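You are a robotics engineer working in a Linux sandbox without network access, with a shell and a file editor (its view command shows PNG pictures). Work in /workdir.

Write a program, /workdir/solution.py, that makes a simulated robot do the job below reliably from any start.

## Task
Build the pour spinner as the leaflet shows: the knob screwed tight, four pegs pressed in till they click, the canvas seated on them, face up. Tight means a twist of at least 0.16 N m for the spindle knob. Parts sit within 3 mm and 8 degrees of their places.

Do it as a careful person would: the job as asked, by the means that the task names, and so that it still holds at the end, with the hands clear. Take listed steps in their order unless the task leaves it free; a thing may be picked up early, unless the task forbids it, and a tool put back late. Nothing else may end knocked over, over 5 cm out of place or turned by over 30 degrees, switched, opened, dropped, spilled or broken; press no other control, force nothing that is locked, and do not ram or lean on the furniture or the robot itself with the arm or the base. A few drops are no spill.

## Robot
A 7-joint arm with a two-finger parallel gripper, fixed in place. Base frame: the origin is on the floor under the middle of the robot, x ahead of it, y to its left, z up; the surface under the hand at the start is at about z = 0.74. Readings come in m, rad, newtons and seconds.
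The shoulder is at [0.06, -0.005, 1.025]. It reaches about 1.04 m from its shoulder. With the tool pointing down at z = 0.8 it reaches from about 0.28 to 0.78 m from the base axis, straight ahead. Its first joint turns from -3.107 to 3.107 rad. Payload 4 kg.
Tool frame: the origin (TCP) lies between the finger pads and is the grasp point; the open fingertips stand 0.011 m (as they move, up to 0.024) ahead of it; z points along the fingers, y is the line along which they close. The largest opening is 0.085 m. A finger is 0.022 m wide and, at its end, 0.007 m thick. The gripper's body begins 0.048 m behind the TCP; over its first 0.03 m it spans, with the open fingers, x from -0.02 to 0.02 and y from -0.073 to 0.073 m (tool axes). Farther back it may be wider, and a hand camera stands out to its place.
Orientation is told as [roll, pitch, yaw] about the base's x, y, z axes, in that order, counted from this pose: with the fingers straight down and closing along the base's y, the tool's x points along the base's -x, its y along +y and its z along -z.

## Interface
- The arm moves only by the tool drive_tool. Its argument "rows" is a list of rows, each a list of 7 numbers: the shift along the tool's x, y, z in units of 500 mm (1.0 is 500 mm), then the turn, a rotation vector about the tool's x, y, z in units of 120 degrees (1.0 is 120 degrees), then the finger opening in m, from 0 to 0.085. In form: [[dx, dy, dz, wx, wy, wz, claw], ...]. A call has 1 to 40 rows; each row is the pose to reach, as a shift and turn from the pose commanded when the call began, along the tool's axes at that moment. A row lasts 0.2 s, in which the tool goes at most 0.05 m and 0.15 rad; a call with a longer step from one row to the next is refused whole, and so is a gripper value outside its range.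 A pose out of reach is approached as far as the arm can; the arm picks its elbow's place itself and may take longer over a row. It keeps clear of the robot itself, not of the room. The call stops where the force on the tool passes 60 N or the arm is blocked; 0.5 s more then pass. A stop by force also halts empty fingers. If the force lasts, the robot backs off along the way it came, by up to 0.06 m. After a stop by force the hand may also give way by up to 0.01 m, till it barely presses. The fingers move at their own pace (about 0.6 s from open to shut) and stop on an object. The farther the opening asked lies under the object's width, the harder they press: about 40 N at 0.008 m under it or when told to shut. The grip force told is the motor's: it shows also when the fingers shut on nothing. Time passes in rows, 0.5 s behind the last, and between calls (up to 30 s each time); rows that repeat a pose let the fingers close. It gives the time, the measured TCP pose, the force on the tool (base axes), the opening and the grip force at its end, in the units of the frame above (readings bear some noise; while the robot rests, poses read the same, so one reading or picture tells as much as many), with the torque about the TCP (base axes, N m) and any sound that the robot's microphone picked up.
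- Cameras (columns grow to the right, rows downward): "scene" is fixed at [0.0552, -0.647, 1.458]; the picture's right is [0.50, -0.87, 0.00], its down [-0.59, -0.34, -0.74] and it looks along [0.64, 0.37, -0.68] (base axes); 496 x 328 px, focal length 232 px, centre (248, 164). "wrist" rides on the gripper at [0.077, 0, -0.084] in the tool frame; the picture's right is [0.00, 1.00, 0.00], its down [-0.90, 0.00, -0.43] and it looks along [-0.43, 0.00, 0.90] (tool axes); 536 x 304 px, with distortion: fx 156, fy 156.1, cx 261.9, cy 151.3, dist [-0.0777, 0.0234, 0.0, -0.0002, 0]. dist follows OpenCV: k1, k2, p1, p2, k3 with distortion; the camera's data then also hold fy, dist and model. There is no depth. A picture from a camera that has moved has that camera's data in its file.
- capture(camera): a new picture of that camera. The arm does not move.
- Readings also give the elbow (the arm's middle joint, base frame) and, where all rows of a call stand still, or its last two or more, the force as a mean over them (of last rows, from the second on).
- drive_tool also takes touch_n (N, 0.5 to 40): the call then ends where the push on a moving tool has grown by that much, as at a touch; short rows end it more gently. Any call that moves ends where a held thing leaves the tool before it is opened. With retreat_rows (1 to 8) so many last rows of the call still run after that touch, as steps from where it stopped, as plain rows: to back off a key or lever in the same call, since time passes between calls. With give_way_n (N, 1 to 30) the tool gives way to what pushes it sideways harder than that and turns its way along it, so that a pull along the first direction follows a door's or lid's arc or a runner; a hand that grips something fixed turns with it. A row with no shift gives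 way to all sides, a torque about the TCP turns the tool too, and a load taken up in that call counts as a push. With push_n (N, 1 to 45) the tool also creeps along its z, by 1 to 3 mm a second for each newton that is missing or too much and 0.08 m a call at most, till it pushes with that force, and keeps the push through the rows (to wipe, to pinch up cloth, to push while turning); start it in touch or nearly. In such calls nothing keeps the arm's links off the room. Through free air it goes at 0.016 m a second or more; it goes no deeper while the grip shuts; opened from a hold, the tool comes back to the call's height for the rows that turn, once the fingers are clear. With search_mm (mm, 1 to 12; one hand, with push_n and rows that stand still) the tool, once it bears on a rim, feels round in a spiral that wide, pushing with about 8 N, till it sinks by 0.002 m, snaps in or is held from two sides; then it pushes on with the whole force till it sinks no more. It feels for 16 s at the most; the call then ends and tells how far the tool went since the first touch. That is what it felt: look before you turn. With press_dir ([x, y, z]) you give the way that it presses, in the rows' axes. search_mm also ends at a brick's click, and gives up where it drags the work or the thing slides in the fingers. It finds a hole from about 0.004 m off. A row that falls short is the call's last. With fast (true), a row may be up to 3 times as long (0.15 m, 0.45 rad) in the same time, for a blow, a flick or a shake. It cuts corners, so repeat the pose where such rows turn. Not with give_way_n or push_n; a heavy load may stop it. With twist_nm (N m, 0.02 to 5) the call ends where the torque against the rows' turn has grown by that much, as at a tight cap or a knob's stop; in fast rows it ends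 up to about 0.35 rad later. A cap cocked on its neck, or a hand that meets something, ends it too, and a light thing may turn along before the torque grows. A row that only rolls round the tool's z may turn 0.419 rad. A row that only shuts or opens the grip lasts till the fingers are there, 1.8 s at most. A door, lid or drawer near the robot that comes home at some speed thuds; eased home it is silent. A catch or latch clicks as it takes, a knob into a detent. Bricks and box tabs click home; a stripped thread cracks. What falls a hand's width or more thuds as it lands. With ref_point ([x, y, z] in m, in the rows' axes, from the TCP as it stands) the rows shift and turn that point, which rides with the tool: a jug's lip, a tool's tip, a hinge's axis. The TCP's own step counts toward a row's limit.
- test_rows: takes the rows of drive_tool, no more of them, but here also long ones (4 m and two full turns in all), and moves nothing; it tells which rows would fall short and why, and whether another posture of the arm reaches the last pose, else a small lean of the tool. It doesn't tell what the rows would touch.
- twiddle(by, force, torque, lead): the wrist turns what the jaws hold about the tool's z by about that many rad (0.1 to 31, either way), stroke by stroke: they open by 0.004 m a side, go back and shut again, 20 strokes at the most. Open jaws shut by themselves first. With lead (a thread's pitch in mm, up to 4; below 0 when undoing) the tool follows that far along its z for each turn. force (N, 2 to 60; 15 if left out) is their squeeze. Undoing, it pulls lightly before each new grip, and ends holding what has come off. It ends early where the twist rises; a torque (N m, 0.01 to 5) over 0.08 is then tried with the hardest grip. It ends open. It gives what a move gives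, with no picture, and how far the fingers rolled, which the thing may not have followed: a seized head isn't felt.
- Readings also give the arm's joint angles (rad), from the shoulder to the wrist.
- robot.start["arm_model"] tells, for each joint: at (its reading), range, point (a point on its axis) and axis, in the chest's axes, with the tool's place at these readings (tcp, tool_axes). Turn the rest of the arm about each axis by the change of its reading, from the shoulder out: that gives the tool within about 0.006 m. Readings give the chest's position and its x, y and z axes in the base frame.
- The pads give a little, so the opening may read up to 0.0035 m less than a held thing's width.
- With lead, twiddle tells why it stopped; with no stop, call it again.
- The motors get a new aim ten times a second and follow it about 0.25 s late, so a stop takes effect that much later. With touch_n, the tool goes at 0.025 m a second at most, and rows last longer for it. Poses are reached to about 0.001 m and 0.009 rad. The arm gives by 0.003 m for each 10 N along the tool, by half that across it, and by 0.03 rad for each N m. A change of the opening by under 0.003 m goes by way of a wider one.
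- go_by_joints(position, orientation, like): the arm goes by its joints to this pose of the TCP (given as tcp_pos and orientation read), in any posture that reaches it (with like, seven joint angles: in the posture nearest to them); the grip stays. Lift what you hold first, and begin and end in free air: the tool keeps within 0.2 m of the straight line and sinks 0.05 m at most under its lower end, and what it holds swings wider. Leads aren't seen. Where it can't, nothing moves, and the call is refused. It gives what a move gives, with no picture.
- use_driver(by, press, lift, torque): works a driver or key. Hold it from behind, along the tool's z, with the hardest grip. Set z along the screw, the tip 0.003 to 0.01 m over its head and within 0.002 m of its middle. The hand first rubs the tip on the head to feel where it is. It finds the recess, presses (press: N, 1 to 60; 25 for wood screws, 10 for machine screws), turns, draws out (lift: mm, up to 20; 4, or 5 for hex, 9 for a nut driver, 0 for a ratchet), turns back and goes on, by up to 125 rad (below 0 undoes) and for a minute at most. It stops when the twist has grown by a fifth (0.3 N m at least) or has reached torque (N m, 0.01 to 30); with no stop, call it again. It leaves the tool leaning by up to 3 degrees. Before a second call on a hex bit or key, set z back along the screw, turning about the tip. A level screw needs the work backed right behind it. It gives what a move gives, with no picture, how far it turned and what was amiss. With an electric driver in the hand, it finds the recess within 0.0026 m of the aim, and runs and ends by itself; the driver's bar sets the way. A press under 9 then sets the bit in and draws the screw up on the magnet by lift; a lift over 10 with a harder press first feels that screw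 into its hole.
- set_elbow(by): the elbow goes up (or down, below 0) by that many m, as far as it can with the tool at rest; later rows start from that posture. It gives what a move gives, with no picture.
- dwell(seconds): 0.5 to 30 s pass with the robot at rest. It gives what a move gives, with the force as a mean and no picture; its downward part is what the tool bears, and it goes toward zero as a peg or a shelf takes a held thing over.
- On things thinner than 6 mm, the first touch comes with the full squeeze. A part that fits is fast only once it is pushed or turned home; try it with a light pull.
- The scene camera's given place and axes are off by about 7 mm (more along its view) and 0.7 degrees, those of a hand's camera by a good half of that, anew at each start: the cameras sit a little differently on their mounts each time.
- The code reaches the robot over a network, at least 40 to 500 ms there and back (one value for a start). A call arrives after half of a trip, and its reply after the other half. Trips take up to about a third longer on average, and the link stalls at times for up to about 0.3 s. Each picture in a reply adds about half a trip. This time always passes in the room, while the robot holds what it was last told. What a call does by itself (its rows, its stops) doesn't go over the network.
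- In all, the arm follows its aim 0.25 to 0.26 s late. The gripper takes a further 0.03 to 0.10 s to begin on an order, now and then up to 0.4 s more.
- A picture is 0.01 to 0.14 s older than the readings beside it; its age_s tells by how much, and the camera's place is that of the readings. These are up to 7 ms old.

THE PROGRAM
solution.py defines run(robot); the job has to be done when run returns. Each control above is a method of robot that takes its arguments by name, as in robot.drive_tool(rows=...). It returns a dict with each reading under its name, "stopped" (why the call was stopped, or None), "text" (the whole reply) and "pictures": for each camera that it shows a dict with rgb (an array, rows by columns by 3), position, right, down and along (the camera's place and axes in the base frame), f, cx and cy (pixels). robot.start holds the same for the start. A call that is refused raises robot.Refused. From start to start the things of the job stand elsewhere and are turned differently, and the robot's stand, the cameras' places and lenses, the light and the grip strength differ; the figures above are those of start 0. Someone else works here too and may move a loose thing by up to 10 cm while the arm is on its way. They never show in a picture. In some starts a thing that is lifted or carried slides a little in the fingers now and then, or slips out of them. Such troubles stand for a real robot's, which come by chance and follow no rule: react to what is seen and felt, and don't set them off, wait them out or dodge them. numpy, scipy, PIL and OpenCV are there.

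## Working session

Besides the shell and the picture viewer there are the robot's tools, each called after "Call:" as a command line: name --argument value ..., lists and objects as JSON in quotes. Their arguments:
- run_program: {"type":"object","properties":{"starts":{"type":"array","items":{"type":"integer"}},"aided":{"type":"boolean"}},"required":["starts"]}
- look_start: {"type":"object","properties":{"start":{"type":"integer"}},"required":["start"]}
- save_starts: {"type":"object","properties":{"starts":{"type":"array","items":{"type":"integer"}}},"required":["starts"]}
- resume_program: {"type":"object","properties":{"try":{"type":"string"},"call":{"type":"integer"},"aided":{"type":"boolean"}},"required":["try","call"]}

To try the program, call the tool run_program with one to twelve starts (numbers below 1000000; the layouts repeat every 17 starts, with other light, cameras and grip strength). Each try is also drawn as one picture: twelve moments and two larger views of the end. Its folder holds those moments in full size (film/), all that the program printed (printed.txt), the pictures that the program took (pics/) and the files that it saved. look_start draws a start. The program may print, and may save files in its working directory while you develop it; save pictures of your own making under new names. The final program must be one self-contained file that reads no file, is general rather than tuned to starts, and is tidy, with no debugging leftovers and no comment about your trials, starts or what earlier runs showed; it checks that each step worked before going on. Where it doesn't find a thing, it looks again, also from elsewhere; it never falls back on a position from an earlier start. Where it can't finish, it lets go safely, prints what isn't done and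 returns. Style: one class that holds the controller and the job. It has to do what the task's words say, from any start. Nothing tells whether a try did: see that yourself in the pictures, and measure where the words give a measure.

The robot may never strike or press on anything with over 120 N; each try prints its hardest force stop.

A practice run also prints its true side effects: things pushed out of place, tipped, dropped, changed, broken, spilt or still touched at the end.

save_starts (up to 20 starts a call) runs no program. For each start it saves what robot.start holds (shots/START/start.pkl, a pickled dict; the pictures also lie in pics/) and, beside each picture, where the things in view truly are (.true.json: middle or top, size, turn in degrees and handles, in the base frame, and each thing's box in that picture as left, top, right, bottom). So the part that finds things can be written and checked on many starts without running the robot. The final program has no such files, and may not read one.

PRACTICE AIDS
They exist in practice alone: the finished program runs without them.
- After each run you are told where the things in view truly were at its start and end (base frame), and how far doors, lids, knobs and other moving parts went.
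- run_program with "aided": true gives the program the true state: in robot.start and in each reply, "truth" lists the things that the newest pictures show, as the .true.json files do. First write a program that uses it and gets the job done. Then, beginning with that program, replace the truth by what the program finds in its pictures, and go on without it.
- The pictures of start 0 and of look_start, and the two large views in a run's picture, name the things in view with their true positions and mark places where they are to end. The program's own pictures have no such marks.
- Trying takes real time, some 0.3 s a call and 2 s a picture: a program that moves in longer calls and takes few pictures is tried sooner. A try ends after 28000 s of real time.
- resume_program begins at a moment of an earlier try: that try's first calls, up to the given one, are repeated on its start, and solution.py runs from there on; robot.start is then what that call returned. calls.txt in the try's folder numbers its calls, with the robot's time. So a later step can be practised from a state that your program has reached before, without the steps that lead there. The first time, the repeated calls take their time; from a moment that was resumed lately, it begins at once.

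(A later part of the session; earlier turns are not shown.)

```bash
cd /workdir; ls; wc -l src/*.py; cat dev/mk; cat dev/L; cat dev/dbg.py
```

```text
__pycache__
dev
pics
runs
shots
solution.py
src
src_v1
src_v2
src_v3
start0
v
   93 src/a_geom.py
  153 src/b_shapes.py
  184 src/c_views.py
   65 src/d_calib.py
  170 src/e_find.py
  149 src/f_plan.py
  335 src/g_ctrl.py
  457 src/h_job.py
 1606 total
#!/bin/bash
# mk [clean] : builds solution.py
cd /workdir; cat src/[a-y]_*.py > solution.py; [ "$1" = clean ] || cat dev/dbg.py $1 >> solution.py; python -m py_compile solution.py; wc -l solution.py
#!/bin/bash
# L start [all] : newest log of that start
cd /workdir; d=$(ls -d runs/*_start$1 | tail -1); if [ -n "$2" ]; then cat $d/log.txt; else grep -v -e '^    #' -e '  look' $d/log.txt; fi | cut -c1-200

# ======== debugging wrapper (development only) ========
import pickle, builtins, time, traceback, functools
np.set_printoptions(precision=4, suppress=True, linewidth=220)
_log = open('log.txt', 'w')
def LOG(*a): builtins.print(*a, file=_log, flush=True)
def print(*a): LOG('PRINT', *a); builtins.print(*a)
_N = {'ball bearing':'bearing','hub disc':'hub','brass collar':'collar','blue spinner arm':'blue arm','orange spinner arm':'orange arm','spindle knob':'knob','canvas peg':'peg','square canvas':'canvas','peg rack':'rack','canvas rest':'rest','spinner base':'tray'}
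class Rec:
    def __init__(s, r): s.r = r; s.start = r.start; s.Refused = r.Refused; s.n = 0; s.canvas = False; s.pics = 0; s.truth = r.start.get('truth'); s.f = open('calls.pkl', 'wb'); pickle.dump(r.start, s.f)
    def __getattr__(s, k):
        def f(**kw):
            s.n += 1
            try: rep = getattr(s.r, k)(**kw)
            except s.Refused as e: LOG('REFUSED', k, e); raise
            pickle.dump((k, kw, rep), s.f); s.f.flush()
            if k == 'capture': s.truth = rep.get('truth'); s.pics += 1
            else:
                odd = {a: b for a, b in rep.items() if not a.startswith('stopped') and a not in ('mean force','tcp_pos','orientation','ft_force','moment','grip_width','gripper_force','stops so far','time_s','text','pictures','truth','joint angles','elbow','chest position','chest axes',"joints allow a turn about the tool's z of")}
                LOG(f'    #{s.n}', k[:5], len(kw.get('rows', ())), {a: b for a, b in kw.items() if a != 'rows'} or '', rep.get('tcp_pos'), 'F', rep.get('ft_force'), rep.get('moment') if 'touch_n' in kw or s.canvas else '', 'w', rep.get('grip_width'), 't', rep.get('time_s'), (rep.get('stopped') or '')[:70], odd or '')
            return rep
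        return f
def true_of(b, name, pose):
    kind = 'peg' if name.startswith('peg') else name
    h = SHAPES[kind].points[:, 2].max() if kind != 'tray' else 0.09
    c = carry(pose, h / 2 * UP)
    L = [t for t in b.robot.truth or [] if _N.get(t['name']) == kind]
    if not L: return f'{name} at {c.round(4)} tilt {np.degrees(tilt_of(pose)):.1f}'
    t = min(L, key=lambda t: length(np.array(t['centre']) - c)); e = (c - np.array(t['centre']) - 0.0005 * UP) * 1000
    y = f" yawerr {np.degrees(wrap(bearing_of(pose[:3,0])-np.radians(t['yaw']),np.pi/2)):.1f}" if kind.endswith('arm') or kind == 'canvas' else ''
    return f"{name} true {t['centre']} err {e.round(1)} tilt {np.degrees(tilt_of(pose)):.1f}/{t['tilt']}{y}"
_fit = fit; _last = [None]
def fit(*a, **k): r = _fit(*a, **k); _last[0] = r; return r
def sup(): return f'sup {_last[0].support:.2f}/{_last[0].seen:.0f}'
def hook(name, after=None, before=None):
    if not hasattr(SpinnerBuilder, name): return
    f = getattr(SpinnerBuilder, name)
    def g(s, *a, **k):
        if before: LOG(before(s, *a))
        t0 = time.process_time(); r = f(s, *a, **k); dt = time.process_time() - t0
        if after: LOG(after(s, r, *a), f'[{dt:.0f}s]' if dt > 3 else '')
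        return r
    setattr(SpinnerBuilder, name, g)
def _look(s, r):
    pickle.dump(dict(things={k: v.pose for k, v in s.things.items()}, held=s.held and (s.held.name, s.held.pose), truth=s.robot.truth, grey=s.grey, mount=s.mount, tool=s.tool, width=s.width, call=s.robot.n, done=list(s.done)), open(f'v{s.robot.pics:03d}.pkl', 'wb'))
    return f'  look v{s.robot.pics} #{s.robot.n}' + (' ' + true_of(s, 'canvas', s.tool @ s.held.pose) if s.held and s.held.name == 'canvas' else '')
hook('look', _look)
hook('survey', lambda s, r: 'SURVEY mount ' + str((s.mount[:3, 3] * 1000).round(1)) + '\n' + '\n'.join(f'  {k} {t.pose[:3,3].round(3)} {getattr(t,"score",0):.2f}' for k, t in s.things.items()))
hook('confirm', lambda s, r, n, v: f'  confirm {r} {sup()} ' + true_of(s, n, s.things[n].pose))
hook('check_in_hand', lambda s, r, v: f'  in hand {sup()} {(s.held.pose[:3,3]*1000).round(1)} ' + true_of(s, s.held.name, s.tool @ s.held.pose), lambda s, v: f'  prior         {(s.held.pose[:3,3]*1000).round(1)} ' + true_of(s, s.held.name, s.tool @ s.held.pose))
hook('find_spindle', lambda s, r, v: f'  spindle {sup()} {r[:2]} ' + true_of(s, 'tray', s.things['tray'].pose))
hook('find_rotor', lambda s, r, v: f'  rotor {r} {sup()} yaw {np.degrees(bearing_of(s.things["blue arm"].pose[:3,0])):.1f} ' + true_of(s, 'blue arm', s.things['blue arm'].pose))
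hook('height_on_spindle', lambda s, r, n, v: f'  height {r and round(r*1000,1)} ' + true_of(s, n, s.things[n].pose))
hook('choose_grip', lambda s, r, n, *a: f'  grip {n} direct {r[1]} cost {r[0].cost:.2f} lean {np.degrees(tilt_of(-r[0].tool)):.0f} open {r[0].opening:.3f} posture {np.round(posture(s.shoulder,r[0].tool),2)}')
hook('spot', lambda s, r, n, *a: f'  spot {n} {[(t.pose[:3,3].round(3),round(t.score,2),round(tilt_of(t.pose),1)) for t in r]}')
hook('touch', lambda s, r, *a: f'  touch {r}' + (f' z {(s.tool@s.held.pose)[2,3]-TABLE:.4f}' if s.held else ''))
hook('canvas_seated', lambda s, r: f'  seated {r} off {((s.things["canvas"].pose-s.things["tray"].pose)[:3,3]*1000-105*UP).round(1)} ' + true_of(s, 'canvas', s.things['canvas'].pose))
hook('feel_in', lambda s, r, *a: f'  feel {r} clicks {s.clicks}' + (f' z {s.held_pose()[2,3]-TABLE:.4f}' if s.held else ''))
hook('twist_knob', lambda s, r, *a: f'  twist {r}')
hook('grasp', lambda s, r, *a: f'  grasp {r} w {s.width}')
for _n in ('nudge_canvas', 'inspect_rotor', 'stack', 'press_peg', 'search', 'put_down', 'by_joints', 'lay_canvas'): hook(_n, None, lambda s, *a, n=_n: f'== {n} {a[0] if a and isinstance(a[0],str) else ""} #{s.robot.n}')
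_lc = SpinnerBuilder.lay_canvas
def lay_canvas(s, n): s.robot.canvas = True; return _lc(s, n)
SpinnerBuilder.lay_canvas = lay_canvas
def run(robot):
    b = SpinnerBuilder(Rec(robot))
    try: b.build()
    except Exception: LOG(traceback.format_exc()); raise
    LOG('END', b.done, 'cpu', time.process_time())

_lg = SpinnerBuilder.let_go
def let_go(s, pose):
    if s.held.name == 'canvas': s.look(); s.robot.capture(camera='scene'); s.robot.pics -= 1
    return _lg(s, pose)
SpinnerBuilder.let_go = let_go
```

```bash
cd /workdir; cat src/g_ctrl.py
```

```text
# ---------------------------------------------------------------- the robot and its job

STACK = ("bearing", "hub", "blue arm", "orange arm", "collar", "knob")
SEATS = {"bearing": 0.030, "hub": 0.041, "blue arm": 0.055, "orange arm": 0.055, "collar": 0.069, "knob": 0.0795}
PEGS = ("peg 1", "peg 2", "peg 3", "peg 4")
SPINDLE_TIP, ARM_TOP, PIN, CANVAS_SEAT, REST_TOP = 0.090, 0.069, 0.009, 0.105, 0.04
THREAD_MM, KNOB_TORQUE, LEAST_SCREWING = 1.25, 0.24, 22.0
SAFE_HEIGHT, SEEN_HIGH = TABLE + 0.28, 0.0052
TOOL_AXES = np.diag([-1.0, 1.0, -1.0])
# Places to look from: ahead of and left of the tray, height, twist, lean and its bearing.
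SURVEY = ((-0.10, 0.22, 0.21, 2.2, 0.3, -1.57), (-0.05, 0.15, 0.20, 1.2, 0.3, 3.14),
          (-0.22, 0.38, 0.22, 0, 0, 0), (-0.02, 0.38, 0.23, 0, 0.55, 0), (-0.02, 0.15, 0.23, 0, 0.5, 0),
          (-0.22, 0.12, 0.22, -0.5, 0, 0), (-0.08, -0.02, 0.21, -1.6, 0.25, 1.57),
          (-0.22, -0.12, 0.22, -0.6, 0, 0), (-0.04, -0.12, 0.23, 0, 0.45, 0),
          (-0.06, -0.27, 0.23, 0, 0.5, -0.5), (-0.24, -0.29, 0.22, -0.2, 0.1, -1.57))


class SpinnerBuilder:
    """Drives the arm and builds the spinner. A step that cannot be done raises RuntimeError."""

    def __init__(self, robot):
        self.robot = robot
        self.clicks = 0
        self.note(robot.start)
        self.aim = self.tool.copy()
        self.claw = OPEN
        chest = frame(robot.start["chest position"], np.array(robot.start["chest axes"]).T)
        joints = np.array(robot.start["arm_model"]["point"])
        self.shoulder = carry(chest, [*joints[0, :2], joints[1, 2]])
        self.mount = np.eye(4)
        self.grey = None
        self.things = {}
        self.last_seen = {}
        self.handled = set()
        self.held = None
        self.done = []
        self.clouds = {}

    # ------------------------------------------------------------ moving

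    def note(self, reply):
        self.reply = reply
        axes = Rotation.from_euler("xyz", reply["orientation"]).as_matrix() @ TOOL_AXES
        self.tool = frame(reply["tcp_pos"], axes)
        self.width = reply["grip_width"]
        self.roll = reply["joint angles"][6]
        self.clicks += any(sound in str(reply.get("heard")) for sound in ("snap", "click"))
        return reply

    def rows(self, poses):
        moves = [inverse(self.aim) @ pose for pose in poses]
        return [[*(move[:3, 3] / 0.5).tolist(), *(rotvec_of(move) / np.radians(120)).tolist(), self.claw]
                for move in moves]

    def drive(self, poses, **options):
        """Follows the poses; True if the last one was reached without a stop."""
        for first in range(0, len(poses), 20):
            leg = poses[first:first + 20]
            reply = self.note(self.robot.drive_tool(rows=self.rows(leg), **options))
            if "row's line" in (reply["stopped"] or ""):
                way = unit((leg[-1] - self.aim)[:3, 3])
                self.aim = shifted(self.aim, way * (way @ (self.tool - self.aim)[:3, 3]))
                return False
            loaded = length(reply["ft_force"]) > 3
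            fell_short = length((self.tool - leg[-1])[:3, 3]) > 0.01 and not loaded
            if reply["stopped"] or fell_short or "out of reach" in reply["text"] or "push_n" in options:
                self.aim = self.tool.copy()
                return False
            self.aim = leg[-1] if loaded else between(leg[-1], self.tool, 0.5)
        return True

    def move(self, goal, pace=0.045, **options):
        return self.drive(steps(self.aim, goal, pace), **options)

    def settle(self, goal, point=(0, 0, 0), tolerance=0.0006, pace=0.045):
        """Moves until a point that rides with the tool is truly where the goal has it."""
        for _ in range(4):
            self.move(goal, pace)
            miss = carry(self.tool, point) - carry(goal, point)
            if length(miss * (1, 1, 0.5)) < tolerance:
                break

    def touch(self, goal, force):
        """Moves gently toward the goal; True if something was met on the way."""
        return not self.move(goal, 0.002, touch_n=force)

    def feel_in(self, force):
        """Bears down and feels round for the hole; True if the held thing sank or is held from two sides."""
        self.drive([self.aim] * 2, push_n=force, search_mm=3, press_dir=(self.aim[:3, :3].T @ -UP).tolist())
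        self.check_hold()
        return "sank" in (self.reply["stopped"] or "")

    def rise(self, by, pace=0.02):
        self.move(self.within_reach(shifted(self.aim, max(0.0, by) * UP)), pace)

    def set_claw(self, opening):
        self.claw = float(np.clip(opening, 0, OPEN))
        self.drive([self.aim])

    def within_reach(self, tool):
        """The pose, drawn toward the shoulder as far as the arm needs."""
        inward = unit((self.shoulder - backed(tool, WRIST_TO_TCP)[:3, 3]) * (1, 1, 0))
        for _ in range(60):
            if posture(self.shoulder, tool)[0] < FULL_STRETCH - 0.004:
                break
            tool = shifted(tool, 0.005 * inward)
        return tool

    def room(self, tool, opening, ignore=(), load=None, cap=0.03):
        """The least gap between the hand, with what it holds, and the things and table."""
        key = round(opening, 3)
        if key not in self.clouds:
            self.clouds[key] = hand_cloud(key)
        pads, rest = (carry(tool, points) for points in self.clouds[key])
        cloud = np.r_[pads, rest] if load is None else np.r_[pads, rest, carry(tool, load)]
        gap = min(cap, rest[:, 2].min() - TABLE)
        for name, thing in self.things.items():
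            if name not in ignore:
                local = carry(inverse(thing.pose), cloud)
                near = local[np.abs(local).max(1) < thing.body.size + cap]
                gap = min(gap, distance_to(thing.body, near).min(initial=cap))
        return gap

    def route(self, goal, level, inward, long_way):
        """Up to a level, across (drawn toward the robot by `inward`) and down to the goal."""
        ends = [self.within_reach(shifted(pose, (level - pose[2, 3]) * UP
                                          + inward * unit((self.shoulder - pose[:3, 3]) * (1, 1, 0))))
                for pose in (self.aim, goal)]
        legs = [(self.aim, ends[0], False), (*ends, long_way), (ends[1], goal, False)]
        return [pose for a, b, way in legs if np.abs(a - b).max() > 1e-4 for pose in steps(a, b, 0.04, way)]

    def fly(self, goal, opening=None):
        """Goes to a pose in free air by the lowest route that keeps clear of everything."""
        load = None if self.held is None else carry(self.held.pose, self.held.thing.body.points[::3])
        if opening is not None and self.held is None:
            self.claw = opening
        width = max(self.claw, self.width)
        wanted = min(0.02, 0.9 * self.room(self.aim, width, load=load), 0.9 * self.room(goal, width, load=load))
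        rolls = [np.unwrap([self.roll] + [posture(self.shoulder, pose)[2] for pose in steps(self.aim, goal, 0.1, way)])
                 for way in (False, True)]
        long_way = abs(rolls[1][-1]) < abs(rolls[0][-1]) - 1
        lowest, best = max(self.aim[2, 3], goal[2, 3]), (-np.inf, [])
        for rise, inward in ((0, 0), (0.03, 0), (0.06, 0), (0.1, 0), (0.06, 0.08), (0.15, 0), (0.15, 0.1), (0.22, 0.15)):
            poses = self.route(goal, lowest + rise, inward, long_way)
            gap = min((self.room(pose, width, load=load) for pose in poses), default=np.inf)
            best = max(best, (gap, poses), key=lambda entry: entry[0])
            if gap >= wanted:
                break
        if not self.drive(best[1]):
            self.check_hold()
            self.by_joints(goal)
            if not self.move(goal):
                raise RuntimeError("the arm could not get to its next place")
        self.check_hold()

    def by_joints(self, goal):
        """Rises and goes, high over the goal, into the usual posture: elbow up, wrist bent forward."""
        self.rise(SAFE_HEIGHT - self.aim[2, 3], 0.04)
        goal = self.within_reach(shifted(goal, max(0.0, SAFE_HEIGHT - goal[2, 3]) * UP))
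        angles = Rotation.from_matrix(goal[:3, :3] @ TOOL_AXES).as_euler("xyz")
        outward = bearing_of(backed(goal, WRIST_TO_TCP)[:3, 3] - self.shoulder)
        like = [outward, 0.6, 0.0, 1.3, 0.0, *posture(self.shoulder, goal)[1:]]
        try:
            self.note(self.robot.go_by_joints(position=goal[:3, 3].tolist(), orientation=angles.tolist(), like=like))
        except self.robot.Refused as refusal:
            raise RuntimeError("the arm could not change its posture") from refusal
        self.aim = self.tool.copy()

    def unwind(self):
        """Turns the forearm back if a level grip has left it rolled over."""
        if abs(self.reply["joint angles"][4]) > np.pi / 2:
            spot = self.things["tray"].pose[:3, 3] - (0.15, 0, 0)
            self.by_joints(frame(spot, hand(bearing_of(spot - self.shoulder))))

    # ------------------------------------------------------------ looking

    def look(self):
        picture = self.robot.capture(camera="wrist")["pictures"]["wrist"]
        return mounted(make_view(picture, self.tool, self.width), self.mount)

    def view_pose(self, point, distance, aside=0.0):
        """A tool pose that has the point in the open part of the picture."""
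        outward = bearing_of(point - self.shoulder)
        options = [frame(point - axes @ (0.03, 0, distance), axes) for axes in
                   (hand(outward + aside + twist, lean, outward) for lean in np.arange(0, 1.05, 0.15)
                    for twist in (0, -0.7, 0.7))]
        return min(options, key=lambda tool: min(strain(self.shoulder, tool), 50) + tilt_of(-tool)
                   + 20 * above(self.room(tool, OPEN), 0.025, 0))

    def sweep(self):
        """Pictures of the whole work area."""
        tray, side, views = self.things["tray"].pose[:3, 3], np.sign(self.roll), []
        for ahead, left, height, twist, lean, toward in SURVEY:
            axes = hand(twist * side, lean, toward * side) if abs(twist) > 0.4 else hand(twist, lean, toward)
            self.fly(self.within_reach(frame(tray + (ahead, left, height), axes)), OPEN)
            views.append(self.look())
        return views

    def work_area(self):
        x, y = self.things["tray"].pose[:2, 3]
        return x - 0.38, x + 0.36, y - 0.54, y + 0.62

    def survey(self):
        """Finds the tray, calibrates the hand's camera on the table's specks and finds everything else."""
        views = [make_view(self.robot.start["pictures"]["wrist"], self.tool, self.width)]
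        for y in (0.0, -0.35, 0.3, None):
            tray = find_tray(views[-1:], (0.25, 1.0, -0.8, 0.6))
            if tray is not None or y is None:
                break
            self.fly(frame((0.5, y, TABLE + 0.28), hand(0, 0.3, 0)), OPEN)
            views.append(self.look())
        if tray is None:
            raise RuntimeError("the spinner's base is nowhere to be seen")
        self.things["tray"] = Record(body=SHAPES["tray"], pose=tray)
        views += self.sweep()
        area = self.work_area()
        for search in (14, 3):
            tracks = speck_tracks(views, area, tray[:3, 3], search)
            if len(tracks) >= 30:
                self.mount = solve_mount(views, tracks)
                views = [mounted(view, self.mount) for view in views]
        self.things["tray"].pose = fit(nearest_views(views, tray[:3, 3], 7), SHAPES["tray"], tray,
                                       (0.01, 0.01, 0, 0, 0, 0), reaches=(8, 6, 4, 2, 1.5, 1.5)).pose
        level = overhead(views, area, TABLE, 0.01)
        self.grey = np.median(level.colour[level.cover > 0.2], 0)
        leaflet = find_leaflet(views, tray[:3, 3])
        if leaflet is not None:
            self.things["leaflet"] = Record(body=slab(0.33, 0.44, 0.15), pose=leaflet @ frame((0, 0, -0.143)))
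        for index, pose in enumerate(find_bottles(views, area, self.grey)):
            self.things[f"bottle {index}"] = Record(body=SHAPES["bottle"], pose=pose)
        for names in [("canvas",), ("rack",)] + [(name,) for name in STACK] + [PEGS]:
            for name, thing in zip(names, self.spot(names[0], views, area, len(names))):
                self.things[name] = thing
        if "canvas" in self.things:
            canvas = self.things["canvas"].pose
            rest = upright(canvas[:3, 3] - REST_TOP * UP, wrap(bearing_of(canvas[:3, 0]), np.pi / 2))
            self.things["rest"] = Record(body=SHAPES["rest"], pose=rest)

    def floors(self, name):
        """What a thing may be lying on: each floor's height, and the thing within whose bounds it is."""
        if name == "canvas":
            return [(REST_TOP, None)] + [(CANVAS_SEAT + 0.005, "tray")] * (name in self.handled)
        floors = [(0.0, None), (TRAY_FLOOR, "tray")]
        if name in self.handled:
            floors += [(SEATS.get(name, ARM_TOP - 0.005), "tray"), (0.016, "rack"), (REST_TOP + 0.016, "canvas")]
            floors += [(ARM_TOP, "tray")] * ("blue arm" in self.done)
        return [(height, base) for height, base in floors if base is None or base in self.things]

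    def spot(self, name, views, area, count=1):
        """What the pictures show of one kind of thing within an area, on places that nothing else takes up."""
        kind = "peg" if name in PEGS else name
        tray = self.things["tray"].pose[:3, 3]
        others = [thing for other, thing in self.things.items() if other != name]
        found = []
        for (height, base), look in product(self.floors(name), [LOOKS[kind]] + [LOOKS["lying peg"]] * (kind == "peg")):
            part = area
            if base is not None:
                x, y = self.things[base].pose[:2, 3]
                part = max(area[0], x - 0.14), min(area[1], x + 0.14), max(area[2], y - 0.14), min(area[3], y + 0.14)
            if min(part[1] - part[0], part[3] - part[2]) < 0.03:
                continue

            def allowed(grid):
                free = (np.linalg.norm((grid - tray)[..., :2], axis=2) < TRAY_RADIUS) == (base == "tray")
                if base in ("rack", "canvas"):
                    below = carry(inverse(self.things[base].pose), grid) * (1, 1, 0) + 0.01 * UP
                    free &= distance_to(self.things[base].body, below) < 0
                for thing in others if height <= TRAY_FLOOR or kind == "peg" else ():
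                    local = carry(inverse(thing.pose), grid)
                    near = np.abs(local).max(2) < thing.body.size + 0.01
                    free[near] &= distance_to(thing.body, local[near]) > 0.003
                return free

            found += [thing for thing in candidates(views, look, part, TABLE + height, self.grey, count + 2, allowed)
                      if thing.score > look.least]
        apart, twins = [], [thing for thing in others if thing.body is SHAPES[kind]]
        for thing in sorted(found, key=lambda thing: -thing.score):
            if all(length(middle_of(thing) - middle_of(other)) > 0.02 for other in apart + twins):
                apart.append(thing)
        return [self.in_rack(thing, views) for thing in apart[:count]]

    def in_rack(self, thing, views):
        """Measures anew a peg that stands in the rack, whose holes hold it above the table."""
        rack = self.things.get("rack")
        if rack is not None and thing.look is LOOKS["peg"]:
            foot = np.array([*thing.pose[:2, 3], TABLE + 0.016 - PIN])
            if distance_to(rack.body, carry(inverse(rack.pose), foot)) < 0:
                thing.pose = fit(nearest_views(views, foot, 5) or views, thing.body, upright(foot),
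                                 (0.003, 0.003, 0, 0, 0, 0)).pose
        return thing

    def search(self, name):
        """Looks for a thing around where it was last seen, then from elsewhere, then everywhere."""
        if name in self.things:
            self.last_seen[name] = self.things.pop(name).pose[:3, 3]
        views = []
        if name in self.last_seen:
            x, y = self.last_seen[name][:2]
            for aside in (0.0, 1.5, -1.5):
                self.fly(self.view_pose(np.array([x, y, TABLE]), 0.2, aside), OPEN)
                views.append(self.look())
                for thing in self.spot(name, views, (x - 0.22, x + 0.22, y - 0.22, y + 0.22)) * (len(views) > 1):
                    self.things[name] = thing
                    return
        for thing in self.spot(name, views + self.sweep(), self.work_area()):
            self.things[name] = thing
            return
        raise RuntimeError(f"the {name} is nowhere to be seen")

    def confirm(self, name, view):
        """Corrects a thing's place from a near picture; False if it is not where it was thought to be."""
        thing = self.things[name]
        others = [(other.body, other.pose) for key, other in self.things.items()
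                  if key != name and length((other.pose - thing.pose)[:3, 3]) < 0.15]
        result = fit([view], thing.body, thing.pose, (0.003, 0.003, 0, 0, 0, 0.05 * (len(thing.look.yaws) > 1)), others)
        there = (result.support > 0.33 and result.seen > 25
                 and face_tint([view], thing.look, result.pose, self.grey) > 0.3)
        if there:
            thing.pose = result.pose
        return there

    def find_spindle(self, view):
        """Measures the tray anew, which may have been pushed; returns the foot of its spindle."""
        tray = self.things["tray"]
        result = fit([view], tray.body, tray.pose, (0.002, 0.002, 0, 0, 0, 0), reaches=(3, 2, 1.5, 1.5))
        if result.support < 0.35:
            x, y = tray.pose[:2, 3]
            result.pose = find_tray([view], (x - 0.28, x + 0.28, y - 0.28, y + 0.28))
        if result.pose is not None:
            shift = (result.pose - tray.pose)[:3, 3]
            for name in ["tray"] + self.done:
                self.things[name].pose = shifted(self.things[name].pose, shift)
        return tray.pose[:3, 3]
```

```bash
cd /workdir; sed -n 1,330p src/h_job.py
```

```text
    def find_rotor(self, view):
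        """Measures how the arms are turned on the spindle, and moves the seated pegs along."""
        arms = [name for name in ("blue arm", "orange arm") if name in self.done]
        last = self.things["blue arm"].pose
        others = [(self.things[name].body, self.things[name].pose) for name in self.done[4:]]
        if self.held is not None:
            others.append((self.held.thing.body, self.held_pose()))

        def tint(pose):
            return np.mean([face_tint([view], LOOKS[name], pose @ upright((0, 0, 0), index * np.pi / 2), self.grey)
                            for index, name in enumerate(arms)])

        def fitted(yaw):
            return fit([view], SHAPES["rotor" if len(arms) == 2 else "blue arm"], upright(last[:3, 3], yaw),
                       (0.0002, 0.0002, 0.0005, 0.015, 0.015, 0.08), others, (6, 4, 3, 2, 1.5, 1.5))

        result = fitted(bearing_of(last[:3, 0]))
        if result.support < 0.6:
            yaws = bearing_of(last[:3, 0]) + np.radians(range(-90, 90, 2))
            tints = np.array([tint(upright(last[:3, 3], yaw)) for yaw in yaws])
            likely = np.angle(np.exp(2j * yaws[tints >= 0.9 * tints.max()]).sum()) / 2
            other = fitted(yaws[45] + wrap(likely - yaws[45], np.pi))
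            result = max(result, other, key=lambda entry: entry.support)
        found = result.support > 0.35 and tint(result.pose) > 0.2
        for name in self.done[2:] if found else ():
            self.things[name].pose = result.pose @ inverse(last) @ self.things[name].pose
        return found

    def inspect_rotor(self):
        """Looks at the spindle and its arms from above, from several sides if need be."""
        for aside in (0.0, 0.8, -0.8):
            self.fly(self.view_pose(self.things["tray"].pose[:3, 3] + ARM_TOP * UP, 0.12, aside), OPEN)
            view = self.look()
            self.find_spindle(view)
            if self.find_rotor(view):
                return
        raise RuntimeError("the arms are not to be seen on the spindle")

    # ------------------------------------------------------------ handling

    def held_pose(self):
        return self.tool @ self.held.pose

    def check_hold(self):
        """Notices that the held thing has left the fingers."""
        if self.held is not None and self.width < self.held.width - 0.005:
            name = self.held.name
            self.last_seen[name], self.held = self.held_pose()[:3, 3], None
            raise RuntimeError(f"the {name} slipped out of the fingers")

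    def check_in_hand(self, view):
        """Measures how the held thing sits in the fingers, where it may have slid down or tipped."""
        held, before = self.held, self.held_pose()
        pivot = carry(inverse(held.pose), (0, 0, tip_ahead(held.width) - 0.008))
        level = unit(np.cross(self.tool[:3, 1], UP))
        axes = np.array([level, self.tool[:3, 1], np.cross(level, self.tool[:3, 1])]).T
        tipping = 0.1 if held.name.endswith("arm") else 0.04 if held.name in PEGS else 0.01
        tight, loose = (fit([view], held.thing.body, before, (aside, 0.0005, 0.004, 0.005, tipping, 0.005),
                            reaches=(6, 4, 3, 2, 1.5, 1.5), about=pivot, axes=axes) for aside in (0.0002, 0.004))
        result = loose if loose.support > tight.support + 0.1 else tight
        if result.support > 0.3:
            trust = 1.0 if length((result.pose - before)[:3, 3]) > 0.0025 else 0.5
            after = turned(before, trust * rotvec_of(result.pose @ inverse(before)))
            held.pose = inverse(self.tool) @ shifted(after, trust * (result.pose - before)[:3, 3])

    def best_place(self, in_hand, width, places, rise):
        """Of the (cost, pose) places for a thing held like this, the easiest: its cost and pose."""
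        rated = []
        for cost, place in places:
            tool = place @ inverse(in_hand)
            rated.append((cost + strain(self.shoulder, tool) + strain(self.shoulder, shifted(tool, rise * UP)), place))
        for cost, place in sorted(rated, key=lambda entry: entry[0]):
            if cost == np.inf:
                break
            if self.room(place @ inverse(in_hand), width + 0.01, ("tray",) + STACK[:2], cap=0.01) > 0.0005:
                return cost, place
        return np.inf, None

    def place_for(self, places, rise):
        """The easiest of the places for the held thing."""
        place = self.best_place(self.held.pose, self.held.width, places, rise)[1]
        if place is None:
            raise RuntimeError(f"the {self.held.name} cannot reach its place as it is held")
        return place

    def choose_grip(self, name, places, rise):
        """The easiest grip with room around it, and whether it also serves to set the thing in a place."""
        thing, rated = self.things[name], []
        for grip in grips_for(thing):
            grip.poses = (grip.tool, grip.entry, backed(grip.entry, 0.03), backed(grip.entry, 0.06),
                          shifted(grip.tool, 0.035 * UP))
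            grip.cost += max(strain(self.shoulder, grip.poses[k]) for k in (0, 3, 4))
            rated += [grip] if grip.cost < np.inf else []
        direct, indirect, tried = (np.inf, None), (np.inf, None), 0
        for grip in sorted(rated, key=lambda grip: grip.cost):
            if grip.cost > min(direct[0], indirect[0] + 6) or tried > 60:
                break
            gap = np.inf
            for pose in grip.poses:
                gap = min(gap, self.room(pose, grip.opening, (name,), cap=0.012)) if gap > 0.0005 else gap
            if gap > 0.0005:
                tried += 1
                cost = grip.cost + 2 * above(gap, 0.008, 0.001)
                onward = self.best_place(inverse(grip.tool) @ grip.carried @ thing.pose, grip.width, places, rise)[0]
                onward += np.inf if name == "knob" and tilt_of(-grip.tool) > 0.02 or grip.askew else 0
                direct = min(direct, (cost + onward, grip), key=lambda entry: entry[0])
                indirect = min(indirect, (cost, grip), key=lambda entry: entry[0])
        if indirect[1] is None:
            raise RuntimeError(f"there is no room to take the {name}")
        return direct[1] or indirect[1], direct[1] is not None

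    def pick(self, name, places, rise):
        """Takes a thing up so that it can go to one of the places, setting it down between if need be."""
        for _ in range(10):
            if name not in self.things:
                self.search(name)
            thing = self.things[name]
            planned, is_lying = thing.pose, thing.look is LOOKS["lying peg"]
            grip, direct = self.choose_grip(name, self.table_places(name, np.eye(4)) if is_lying else places, rise)
            if name == "canvas":
                self.fly(self.view_pose(carry(planned, (-0.02, 0.02, 0.016)), 0.11), OPEN)
            else:
                self.fly(backed(grip.entry, 0.06), grip.opening)
            view = self.look()
            if not self.confirm(name, view):
                x, y = planned[:2, 3]
                nearby = self.spot(name, [view], (x - 0.2, x + 0.2, y - 0.2, y + 0.2))
                if nearby:
                    self.things[name] = nearby[0]
                else:
                    self.search(name)
            elif self.grasp(name, grip, thing.pose @ inverse(planned)):
                if direct and not is_lying:
                    return
                self.put_down()
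        raise RuntimeError(f"the {name} could not be taken up")

    def grasp(self, name, grip, correction):
        """Closes the fingers on a thing and lifts it; False if it was not between them."""
        thing, entry, tool = self.things[name], correction @ grip.entry, correction @ grip.tool
        if name == "canvas":
            self.fly(backed(entry, 0.05), grip.opening)
        self.settle(backed(entry, 0.025))
        if not self.touch(entry, 4) or length((self.tool - entry)[:3, 3]) < 0.002:
            self.settle(tool, tolerance=0.001, pace=0.01)
            self.set_claw(0)
            if abs(self.width - grip.width) < 0.005:
                in_hand = inverse(self.tool) @ correction @ grip.carried @ inverse(correction) @ thing.pose
                in_hand = in_hand if name == "canvas" else squared(thing, in_hand)
                self.held = Record(name=name, thing=self.things.pop(name), pose=in_hand, width=self.width)
                self.handled.add(name)
                self.lift_clear()
                return True
            self.set_claw(grip.opening)
            self.move(entry, 0.01)
        self.move(backed(self.aim, 0.05), 0.02)
        return False

    def lift_clear(self):
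        """Lifts the held thing straight up, and off the spindle if it is on it."""
        pose = self.held_pose()
        on_spindle = length((pose - self.things["tray"].pose)[:2, 3]) < 0.01
        self.rise(TABLE + SPINDLE_TIP + 0.015 - pose[2, 3] if on_spindle and self.held.name in STACK else 0.04)
        self.check_hold()

    def let_go(self, pose):
        """Opens the fingers on a thing that now rests at the pose, and draws back."""
        held, self.held = self.held, None
        held.thing.pose, held.thing.floor = pose, pose[2, 3]
        self.things[held.name] = held.thing
        self.set_claw(held.width + (0.012 if held.name in STACK else 0.02))
        self.move(self.within_reach(backed(self.aim, 0.05)), 0.02)

    def table_places(self, name, resting):
        """The (cost, pose) places on the freest spots of the table for a thing that rests like this at the origin."""
        tray = self.things["tray"].pose[:3, 3]
        grid = level_grid((tray[0] - 0.27, tray[0] - 0.04, tray[1] - 0.1, tray[1] + 0.45), TABLE, 0.03).reshape(-1, 3)
        gaps = np.min([distance_to(thing.body, carry(inverse(thing.pose), grid + 0.008 * UP))
                       for other, thing in self.things.items() if other != name], axis=0)
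        radius = 0.09 if name.endswith("arm") else 0.03
        costs = 8 * above(gaps - radius, 0.07, 0.0) + np.linalg.norm(grid - tray, axis=1)
        return [(costs[k], upright(grid[k], yaw) @ resting)
                for k in np.argsort(costs)[:8] for yaw in np.arange(12) * np.pi / 6]

    def put_down(self):
        """Sets the held thing on a free spot of the table, a peg on its pin if it can be."""
        held = self.held
        places = self.table_places(held.name, np.eye(4))
        if held.thing.look is LOOKS["lying peg"]:
            as_it_lay = shifted(held.thing.pose, -np.array([*middle_of(held.thing)[:2], held.thing.floor]))
            places += [(cost + 7 + unit(place[:3, 3] - self.shoulder) @ place[:3, 2], place)
                       for cost, place in self.table_places(held.name, as_it_lay)]
        place = self.place_for(places, 0.04)
        self.fly(shifted(place, 0.02 * UP) @ inverse(held.pose))
        self.check_in_hand(self.look())
        tool = place @ inverse(held.pose)
        self.move(shifted(tool, 0.01 * UP))
        self.touch(shifted(tool, -0.008 * UP), 2)
        self.check_hold()
        if held.name in PEGS:
            held.thing.look = LOOKS["peg" if tilt_of(place) < 0.5 else "lying peg"]
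        self.let_go(shifted(place, (self.held_pose() - place)[:3, 3] * (1, 1, 0)))
        held.thing.floor = TABLE

    # ------------------------------------------------------------ the job

    def seats(self, name):
        """The (cost, pose) places that a part may take on the spindle."""
        tray = self.things["tray"].pose
        spot = tray[:3, 3] + SEATS[name] * UP
        if name == "orange arm":
            yaw = bearing_of(self.things["blue arm"].pose[:3, 0])
            return [(0, upright(spot, yaw + way * np.pi / 2)) for way in (-1, 1)]
        yaws = np.arange(24) * np.pi / 12
        return [(3 * abs(np.cos(yaw)) * (name == "blue arm"), upright(spot, yaw)) for yaw in yaws]

    def thread_on(self, name):
        """Lowers the held part over the spindle, to its seat or the knob to its thread; returns the seat."""
        held, rise = self.held, SPINDLE_TIP - SEATS[name]
        seat = self.place_for(self.seats(name), rise + 0.015)
        allowed = rise - 0.0015 if name == "knob" else 0.003
        for _ in range(4):
            self.fly(shifted(seat, (rise + 0.015) * UP) @ inverse(held.pose))
            view = self.look()
            self.check_in_hand(view)
            self.find_spindle(view)
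            if name == "orange arm":
                self.find_rotor(view)
            seat = min((place for _, place in self.seats(name)),
                       key=lambda place: length(rotvec_of(inverse(place) @ seat)))
            tool = seat @ inverse(held.pose)
            self.settle(shifted(tool, (rise + 0.005) * UP), held.pose[:3, 3])
            self.touch(shifted(tool, -0.005 * UP), 5)
            self.check_hold()
            for tries_left in (3, 2, 1, 0):
                if (self.held_pose() - seat)[2, 3] < allowed:
                    return seat
                if tries_left and self.feel_in(6) and name == "knob":
                    return seat
            if self.held_pose()[2, 3] < TABLE + SPINDLE_TIP - 0.015:
                held.pose = inverse(self.tool) @ frame([*seat[:2, 3], self.held_pose()[2, 3]], self.held_pose()[:3, :3])
            self.lift_clear()
        raise RuntimeError(f"the {name} did not go onto the spindle")

    def height_on_spindle(self, name, view):
        """How far a part on the spindle stands above its seat; None if it is not to be seen there."""
        thing = self.things[name]
        start = frame(self.things["tray"].pose[:3, 3] + SEATS[name] * UP, thing.pose[:3, :3])
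        spins = 0.08 * name.endswith("arm")
        fits = [fit([view], thing.body, shifted(start, z * UP), (0.0003, 0.0003, 0.003, spins / 4, spins, spins),
                    [(SHAPES["tray"], self.things["tray"].pose)], axes=start[:3, :3]) for z in (0, 0.007, 0.014)]
        best = max(fits, key=lambda result: result.support - 5 * (result.pose - start)[2, 3])
        if best.support < 0.3 or face_tint([view], thing.look, best.pose, self.grey) < 0.25:
            return None
        height = (best.pose - start)[2, 3]
        thing.pose = best.pose if height > SEEN_HIGH else upright(start[:3, 3], bearing_of(best.pose[:3, 0]))
        thing.floor = thing.pose[2, 3]
        return height

    def stack(self, name):
        """Takes one part and seats it on the spindle."""
        self.pick(name, self.seats(name), SPINDLE_TIP - SEATS[name] + 0.015)
        seat = self.thread_on(name)
        if name == "knob":
            self.tighten(seat)
        else:
            self.let_go(seat)
        for aside in (0.0, 1.2):
            self.fly(self.view_pose(seat[:3, 3], 0.085, aside), OPEN)
            view = self.look()
            self.find_spindle(view)
            height = self.height_on_spindle(name, view)
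            if height is not None and (height < SEEN_HIGH or name == "knob"):
                return
        raise RuntimeError(f"the {name} is not down on the spindle")

    def twist_knob(self, by):
        """One run of turns along the thread; returns how far the fingers rolled and why they stopped."""
        reply = self.note(self.robot.twiddle(by=by, force=15, torque=KNOB_TORQUE * (1 if by > 0 else 2),
                                             lead=float(np.sign(by)) * THREAD_MM))
        self.aim, self.claw = self.tool.copy(), self.width
        return abs(reply["fingers rolled"]), reply["stopped"] or ""

    def tighten(self, seat):
        """Screws the knob down until the twist rises to its torque; undoes it if that comes too soon."""
        total, why = 0.0, ""
        while total < 3 * LEAST_SCREWING and "torque asked for" not in why:
            rolled, why = self.twist_knob(25)
            total += max(rolled, 5)
        if "torque asked for" in why and total < LEAST_SCREWING:
            self.twist_knob(-min(total + 6, 31))
            self.set_claw(0)
            self.lift_clear()
            raise RuntimeError("the knob jammed on its thread")
        self.let_go(seat)
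        if "torque asked for" not in why:
            raise RuntimeError("the knob did not come tight")

    def holes(self):
        """The (cost, pose) places for a peg in the arms' empty holes."""
        rotor, places = self.things["blue arm"].pose, []
        seated = [self.things[name].pose[:3, 3] for name in self.done if name in PEGS]
        for angle in np.arange(4) * np.pi / 2:
            hole = carry(rotor, PEG_RADIUS * heading(angle) + (0.014 - PIN) * UP)
            if all(length(hole - peg) > 0.03 for peg in seated):
                places += [(0, upright(hole, yaw)) for yaw in np.arange(18) * np.pi / 9]
        return places

    def press_peg(self, name):
        """Takes one peg and presses it into an empty hole until it clicks."""
        self.pick(name, self.holes(), PIN + 0.015)
        held = self.held
        seat = self.place_for(self.holes(), PIN + 0.015)
        for force, aside in ((15, 0), (18, 0), (20, 0.002), (20, -0.002)):
            self.fly(shifted(seat, (PIN + 0.012) * UP) @ inverse(held.pose))
            view = self.look()
            self.check_in_hand(view)
            spindle = self.find_spindle(view)
            if not self.find_rotor(view):
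                self.inspect_rotor()
            hole = min((place[:3, 3] for _, place in self.holes()), key=lambda spot: length(spot - seat[:3, 3]))
            seat = frame(hole, seat[:3, :3])
            tool = shifted(seat, aside * unit(np.cross(UP, hole - spindle))) @ inverse(held.pose)
            if length((tool - self.tool)[:2, 3]) > 0.01:
                self.fly(shifted(tool, (PIN + 0.012) * UP))
            self.settle(shifted(tool, (PIN + 0.003) * UP), held.pose[:3, 3], 0.0004)
            clicks = self.clicks
            if self.touch(shifted(tool, -0.002 * UP), 2):
                self.feel_in(force)
            if self.clicks > clicks:
```

```bash
cd /workdir; sed -n 331,800p src/h_job.py
```

```text
                self.let_go(seat)
                return
            self.rise(0.02)
            self.check_hold()
        raise RuntimeError(f"the {name} did not go into its hole")

    def canvas_seats(self):
        """The (cost, pose) places of the canvas: its diagonals lie along the arms."""
        centre = self.things["tray"].pose[:3, 3] + CANVAS_SEAT * UP
        yaw = bearing_of(self.things["blue arm"].pose[:3, 0]) + np.pi / 4
        return [(0, upright(centre, yaw + k * np.pi / 2)) for k in range(4)]

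    def lay_canvas(self, name):
        """Takes the canvas by a corner, lowers its frame over the pegs and sees that it is down."""
        if self.held is None and not self.canvas_on_pegs():
            self.inspect_rotor()
            self.pick(name, self.canvas_seats(), 0.03)
        if self.held is not None:
            self.lower_canvas()
        for _ in range(4):
            if self.canvas_seated():
                return
            self.nudge_canvas()
        raise RuntimeError("the canvas is not down on the pegs")

    def canvas_on_pegs(self):
        return "canvas" in self.things and self.things["canvas"].pose[2, 3] > TABLE + ARM_TOP

    def lower_canvas(self):
        """Feels for the place where the frame passes the pegs' nubs, and lets go there."""
        in_hand = self.held.pose
        seat = self.place_for(self.canvas_seats(), 0.03)
        self.fly(shifted(seat, 0.03 * UP) @ inverse(in_hand))
        around = [0.0035 * heading(angle) for angle in np.arange(6) * np.pi / 3]
        for offset in [np.zeros(3)] + around + [np.zeros(3)]:
            tool = shifted(seat, offset) @ inverse(in_hand)
            self.move(shifted(self.aim, (tool[2, 3] + 0.014 - self.aim[2, 3]) * UP), 0.01)
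            self.settle(shifted(tool, 0.014 * UP), in_hand[:3, 3], 0.0008)
            self.touch(tool, 2.5)
            self.check_hold()
            if (self.held_pose() - seat)[2, 3] < 0.002:
                break
        self.let_go(seat)

    def canvas_seated(self):
        """Looks whether the canvas lies level, in the middle and at the height of the pegs' flanges."""
        canvas = self.things["canvas"]
        centre = self.things["tray"].pose[:3, 3] + CANVAS_SEAT * UP
        self.fly(self.view_pose(centre + 0.016 * UP, 0.1), OPEN)
        view = self.look()
        centre = self.find_spindle(view) + CANVAS_SEAT * UP
        yaw = bearing_of(canvas.pose[:3, 0])
        starts = [upright(centre, yaw), upright(centre + 0.008 * UP, yaw), canvas.pose]
        starts += [upright(centre + 0.005 * UP + 0.008 * heading(yaw + k * np.pi / 2), yaw) for k in range(4)]
        best = max((fit([view], canvas.body, start, (0.005, 0.005, 0.005, 0.05, 0.05, 0.05),
                        reaches=(12, 8, 5, 3, 2, 1.5, 1.5)) for start in starts), key=lambda result: result.support)
        if best.support < 0.45:
            self.last_seen["canvas"] = self.things.pop("canvas").pose[:3, 3]
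            raise RuntimeError("the canvas is not to be seen on the pegs")
        canvas.pose, off = best.pose, best.pose[:3, 3] - centre
        return length(off[:2]) < 0.005 and off[2] < 0.003 and tilt_of(best.pose) < 0.03

    def nudge_canvas(self):
        """Pushes a canvas that lies on the nubs toward the middle, with the shut fingers on its edges."""
        self.unwind()
        pose, centre = self.things["canvas"].pose, self.things["tray"].pose[:3, 3] + CANVAS_SEAT * UP
        sides = [heading(bearing_of(pose[:3, 0]) + k * np.pi / 2) for k in range(4)]
        for side in sorted(sides, key=lambda side: side @ (centre - pose[:3, 3]))[:2]:
            tips = centre + (0.075 + 0.011) * side + 0.002 * UP
            options = [hand(bearing_of(way * side), lean, bearing_of(tips - self.shoulder))
                       for way in (1, -1) for lean in (0, 0.15, 0.3)]
            tool = min((backed(frame(tips, axes), tip_ahead(0)) for axes in options),
                       key=lambda tool: min(strain(self.shoulder, tool), 50) + tilt_of(-tool))
            clear = shifted(tool, (side @ (pose[:3, 3] - centre) + 0.015) * side)
            self.fly(shifted(clear, 0.04 * UP), 0.0)
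            if not self.touch(clear, 3):
                self.touch(shifted(tool, -0.001 * side), 2)
            self.move(clear, 0.01)
            self.rise(0.04)

    def assemble(self):
        """Fits the parts in the leaflet's order, trying each several times; of the pegs, the easiest first."""
        stages = [((name,), self.stack) for name in STACK] + [(PEGS, self.press_peg), (("canvas",), self.lay_canvas)]
        for names, step in stages:
            failures = {name: 0 for name in names if name not in self.done}
            while failures:
                name = min(failures, key=lambda name: (failures[name], name not in self.things
                                                       or tilt_of(self.things[name].pose) > 1))
                try:
                    if self.held is None:
                        self.unwind()
                    elif name != "canvas":
                        self.put_down()
                    step(name)
                except RuntimeError as trouble:
                    failures[name] += 1
                    if failures[name] == 5:
                        raise
                    print(f"{trouble}; trying again")
                else:
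                    self.done.append(name)
                    del failures[name]

    def leave(self):
        """Sets down whatever is still held, and takes the hand clear."""
        try:
            if self.held is not None:
                self.put_down()
        except RuntimeError:
            if self.held is not None:
                self.touch(shifted(self.aim, (TABLE - 0.01 - self.held_pose()[2, 3]) * UP), 3)
                self.let_go(self.held_pose())
        self.rise(0.08)

    def build(self):
        try:
            self.survey()
            self.assemble()
        except (RuntimeError, self.robot.Refused) as trouble:
            print(f"Stopped: {trouble}")
        self.leave()
        missing = [name for name in STACK + PEGS + ("canvas",) if name not in self.done]
        print(f"Not fitted: {', '.join(missing)}" if missing else "The pour spinner is built.")


def run(robot):
    SpinnerBuilder(robot).build()
```

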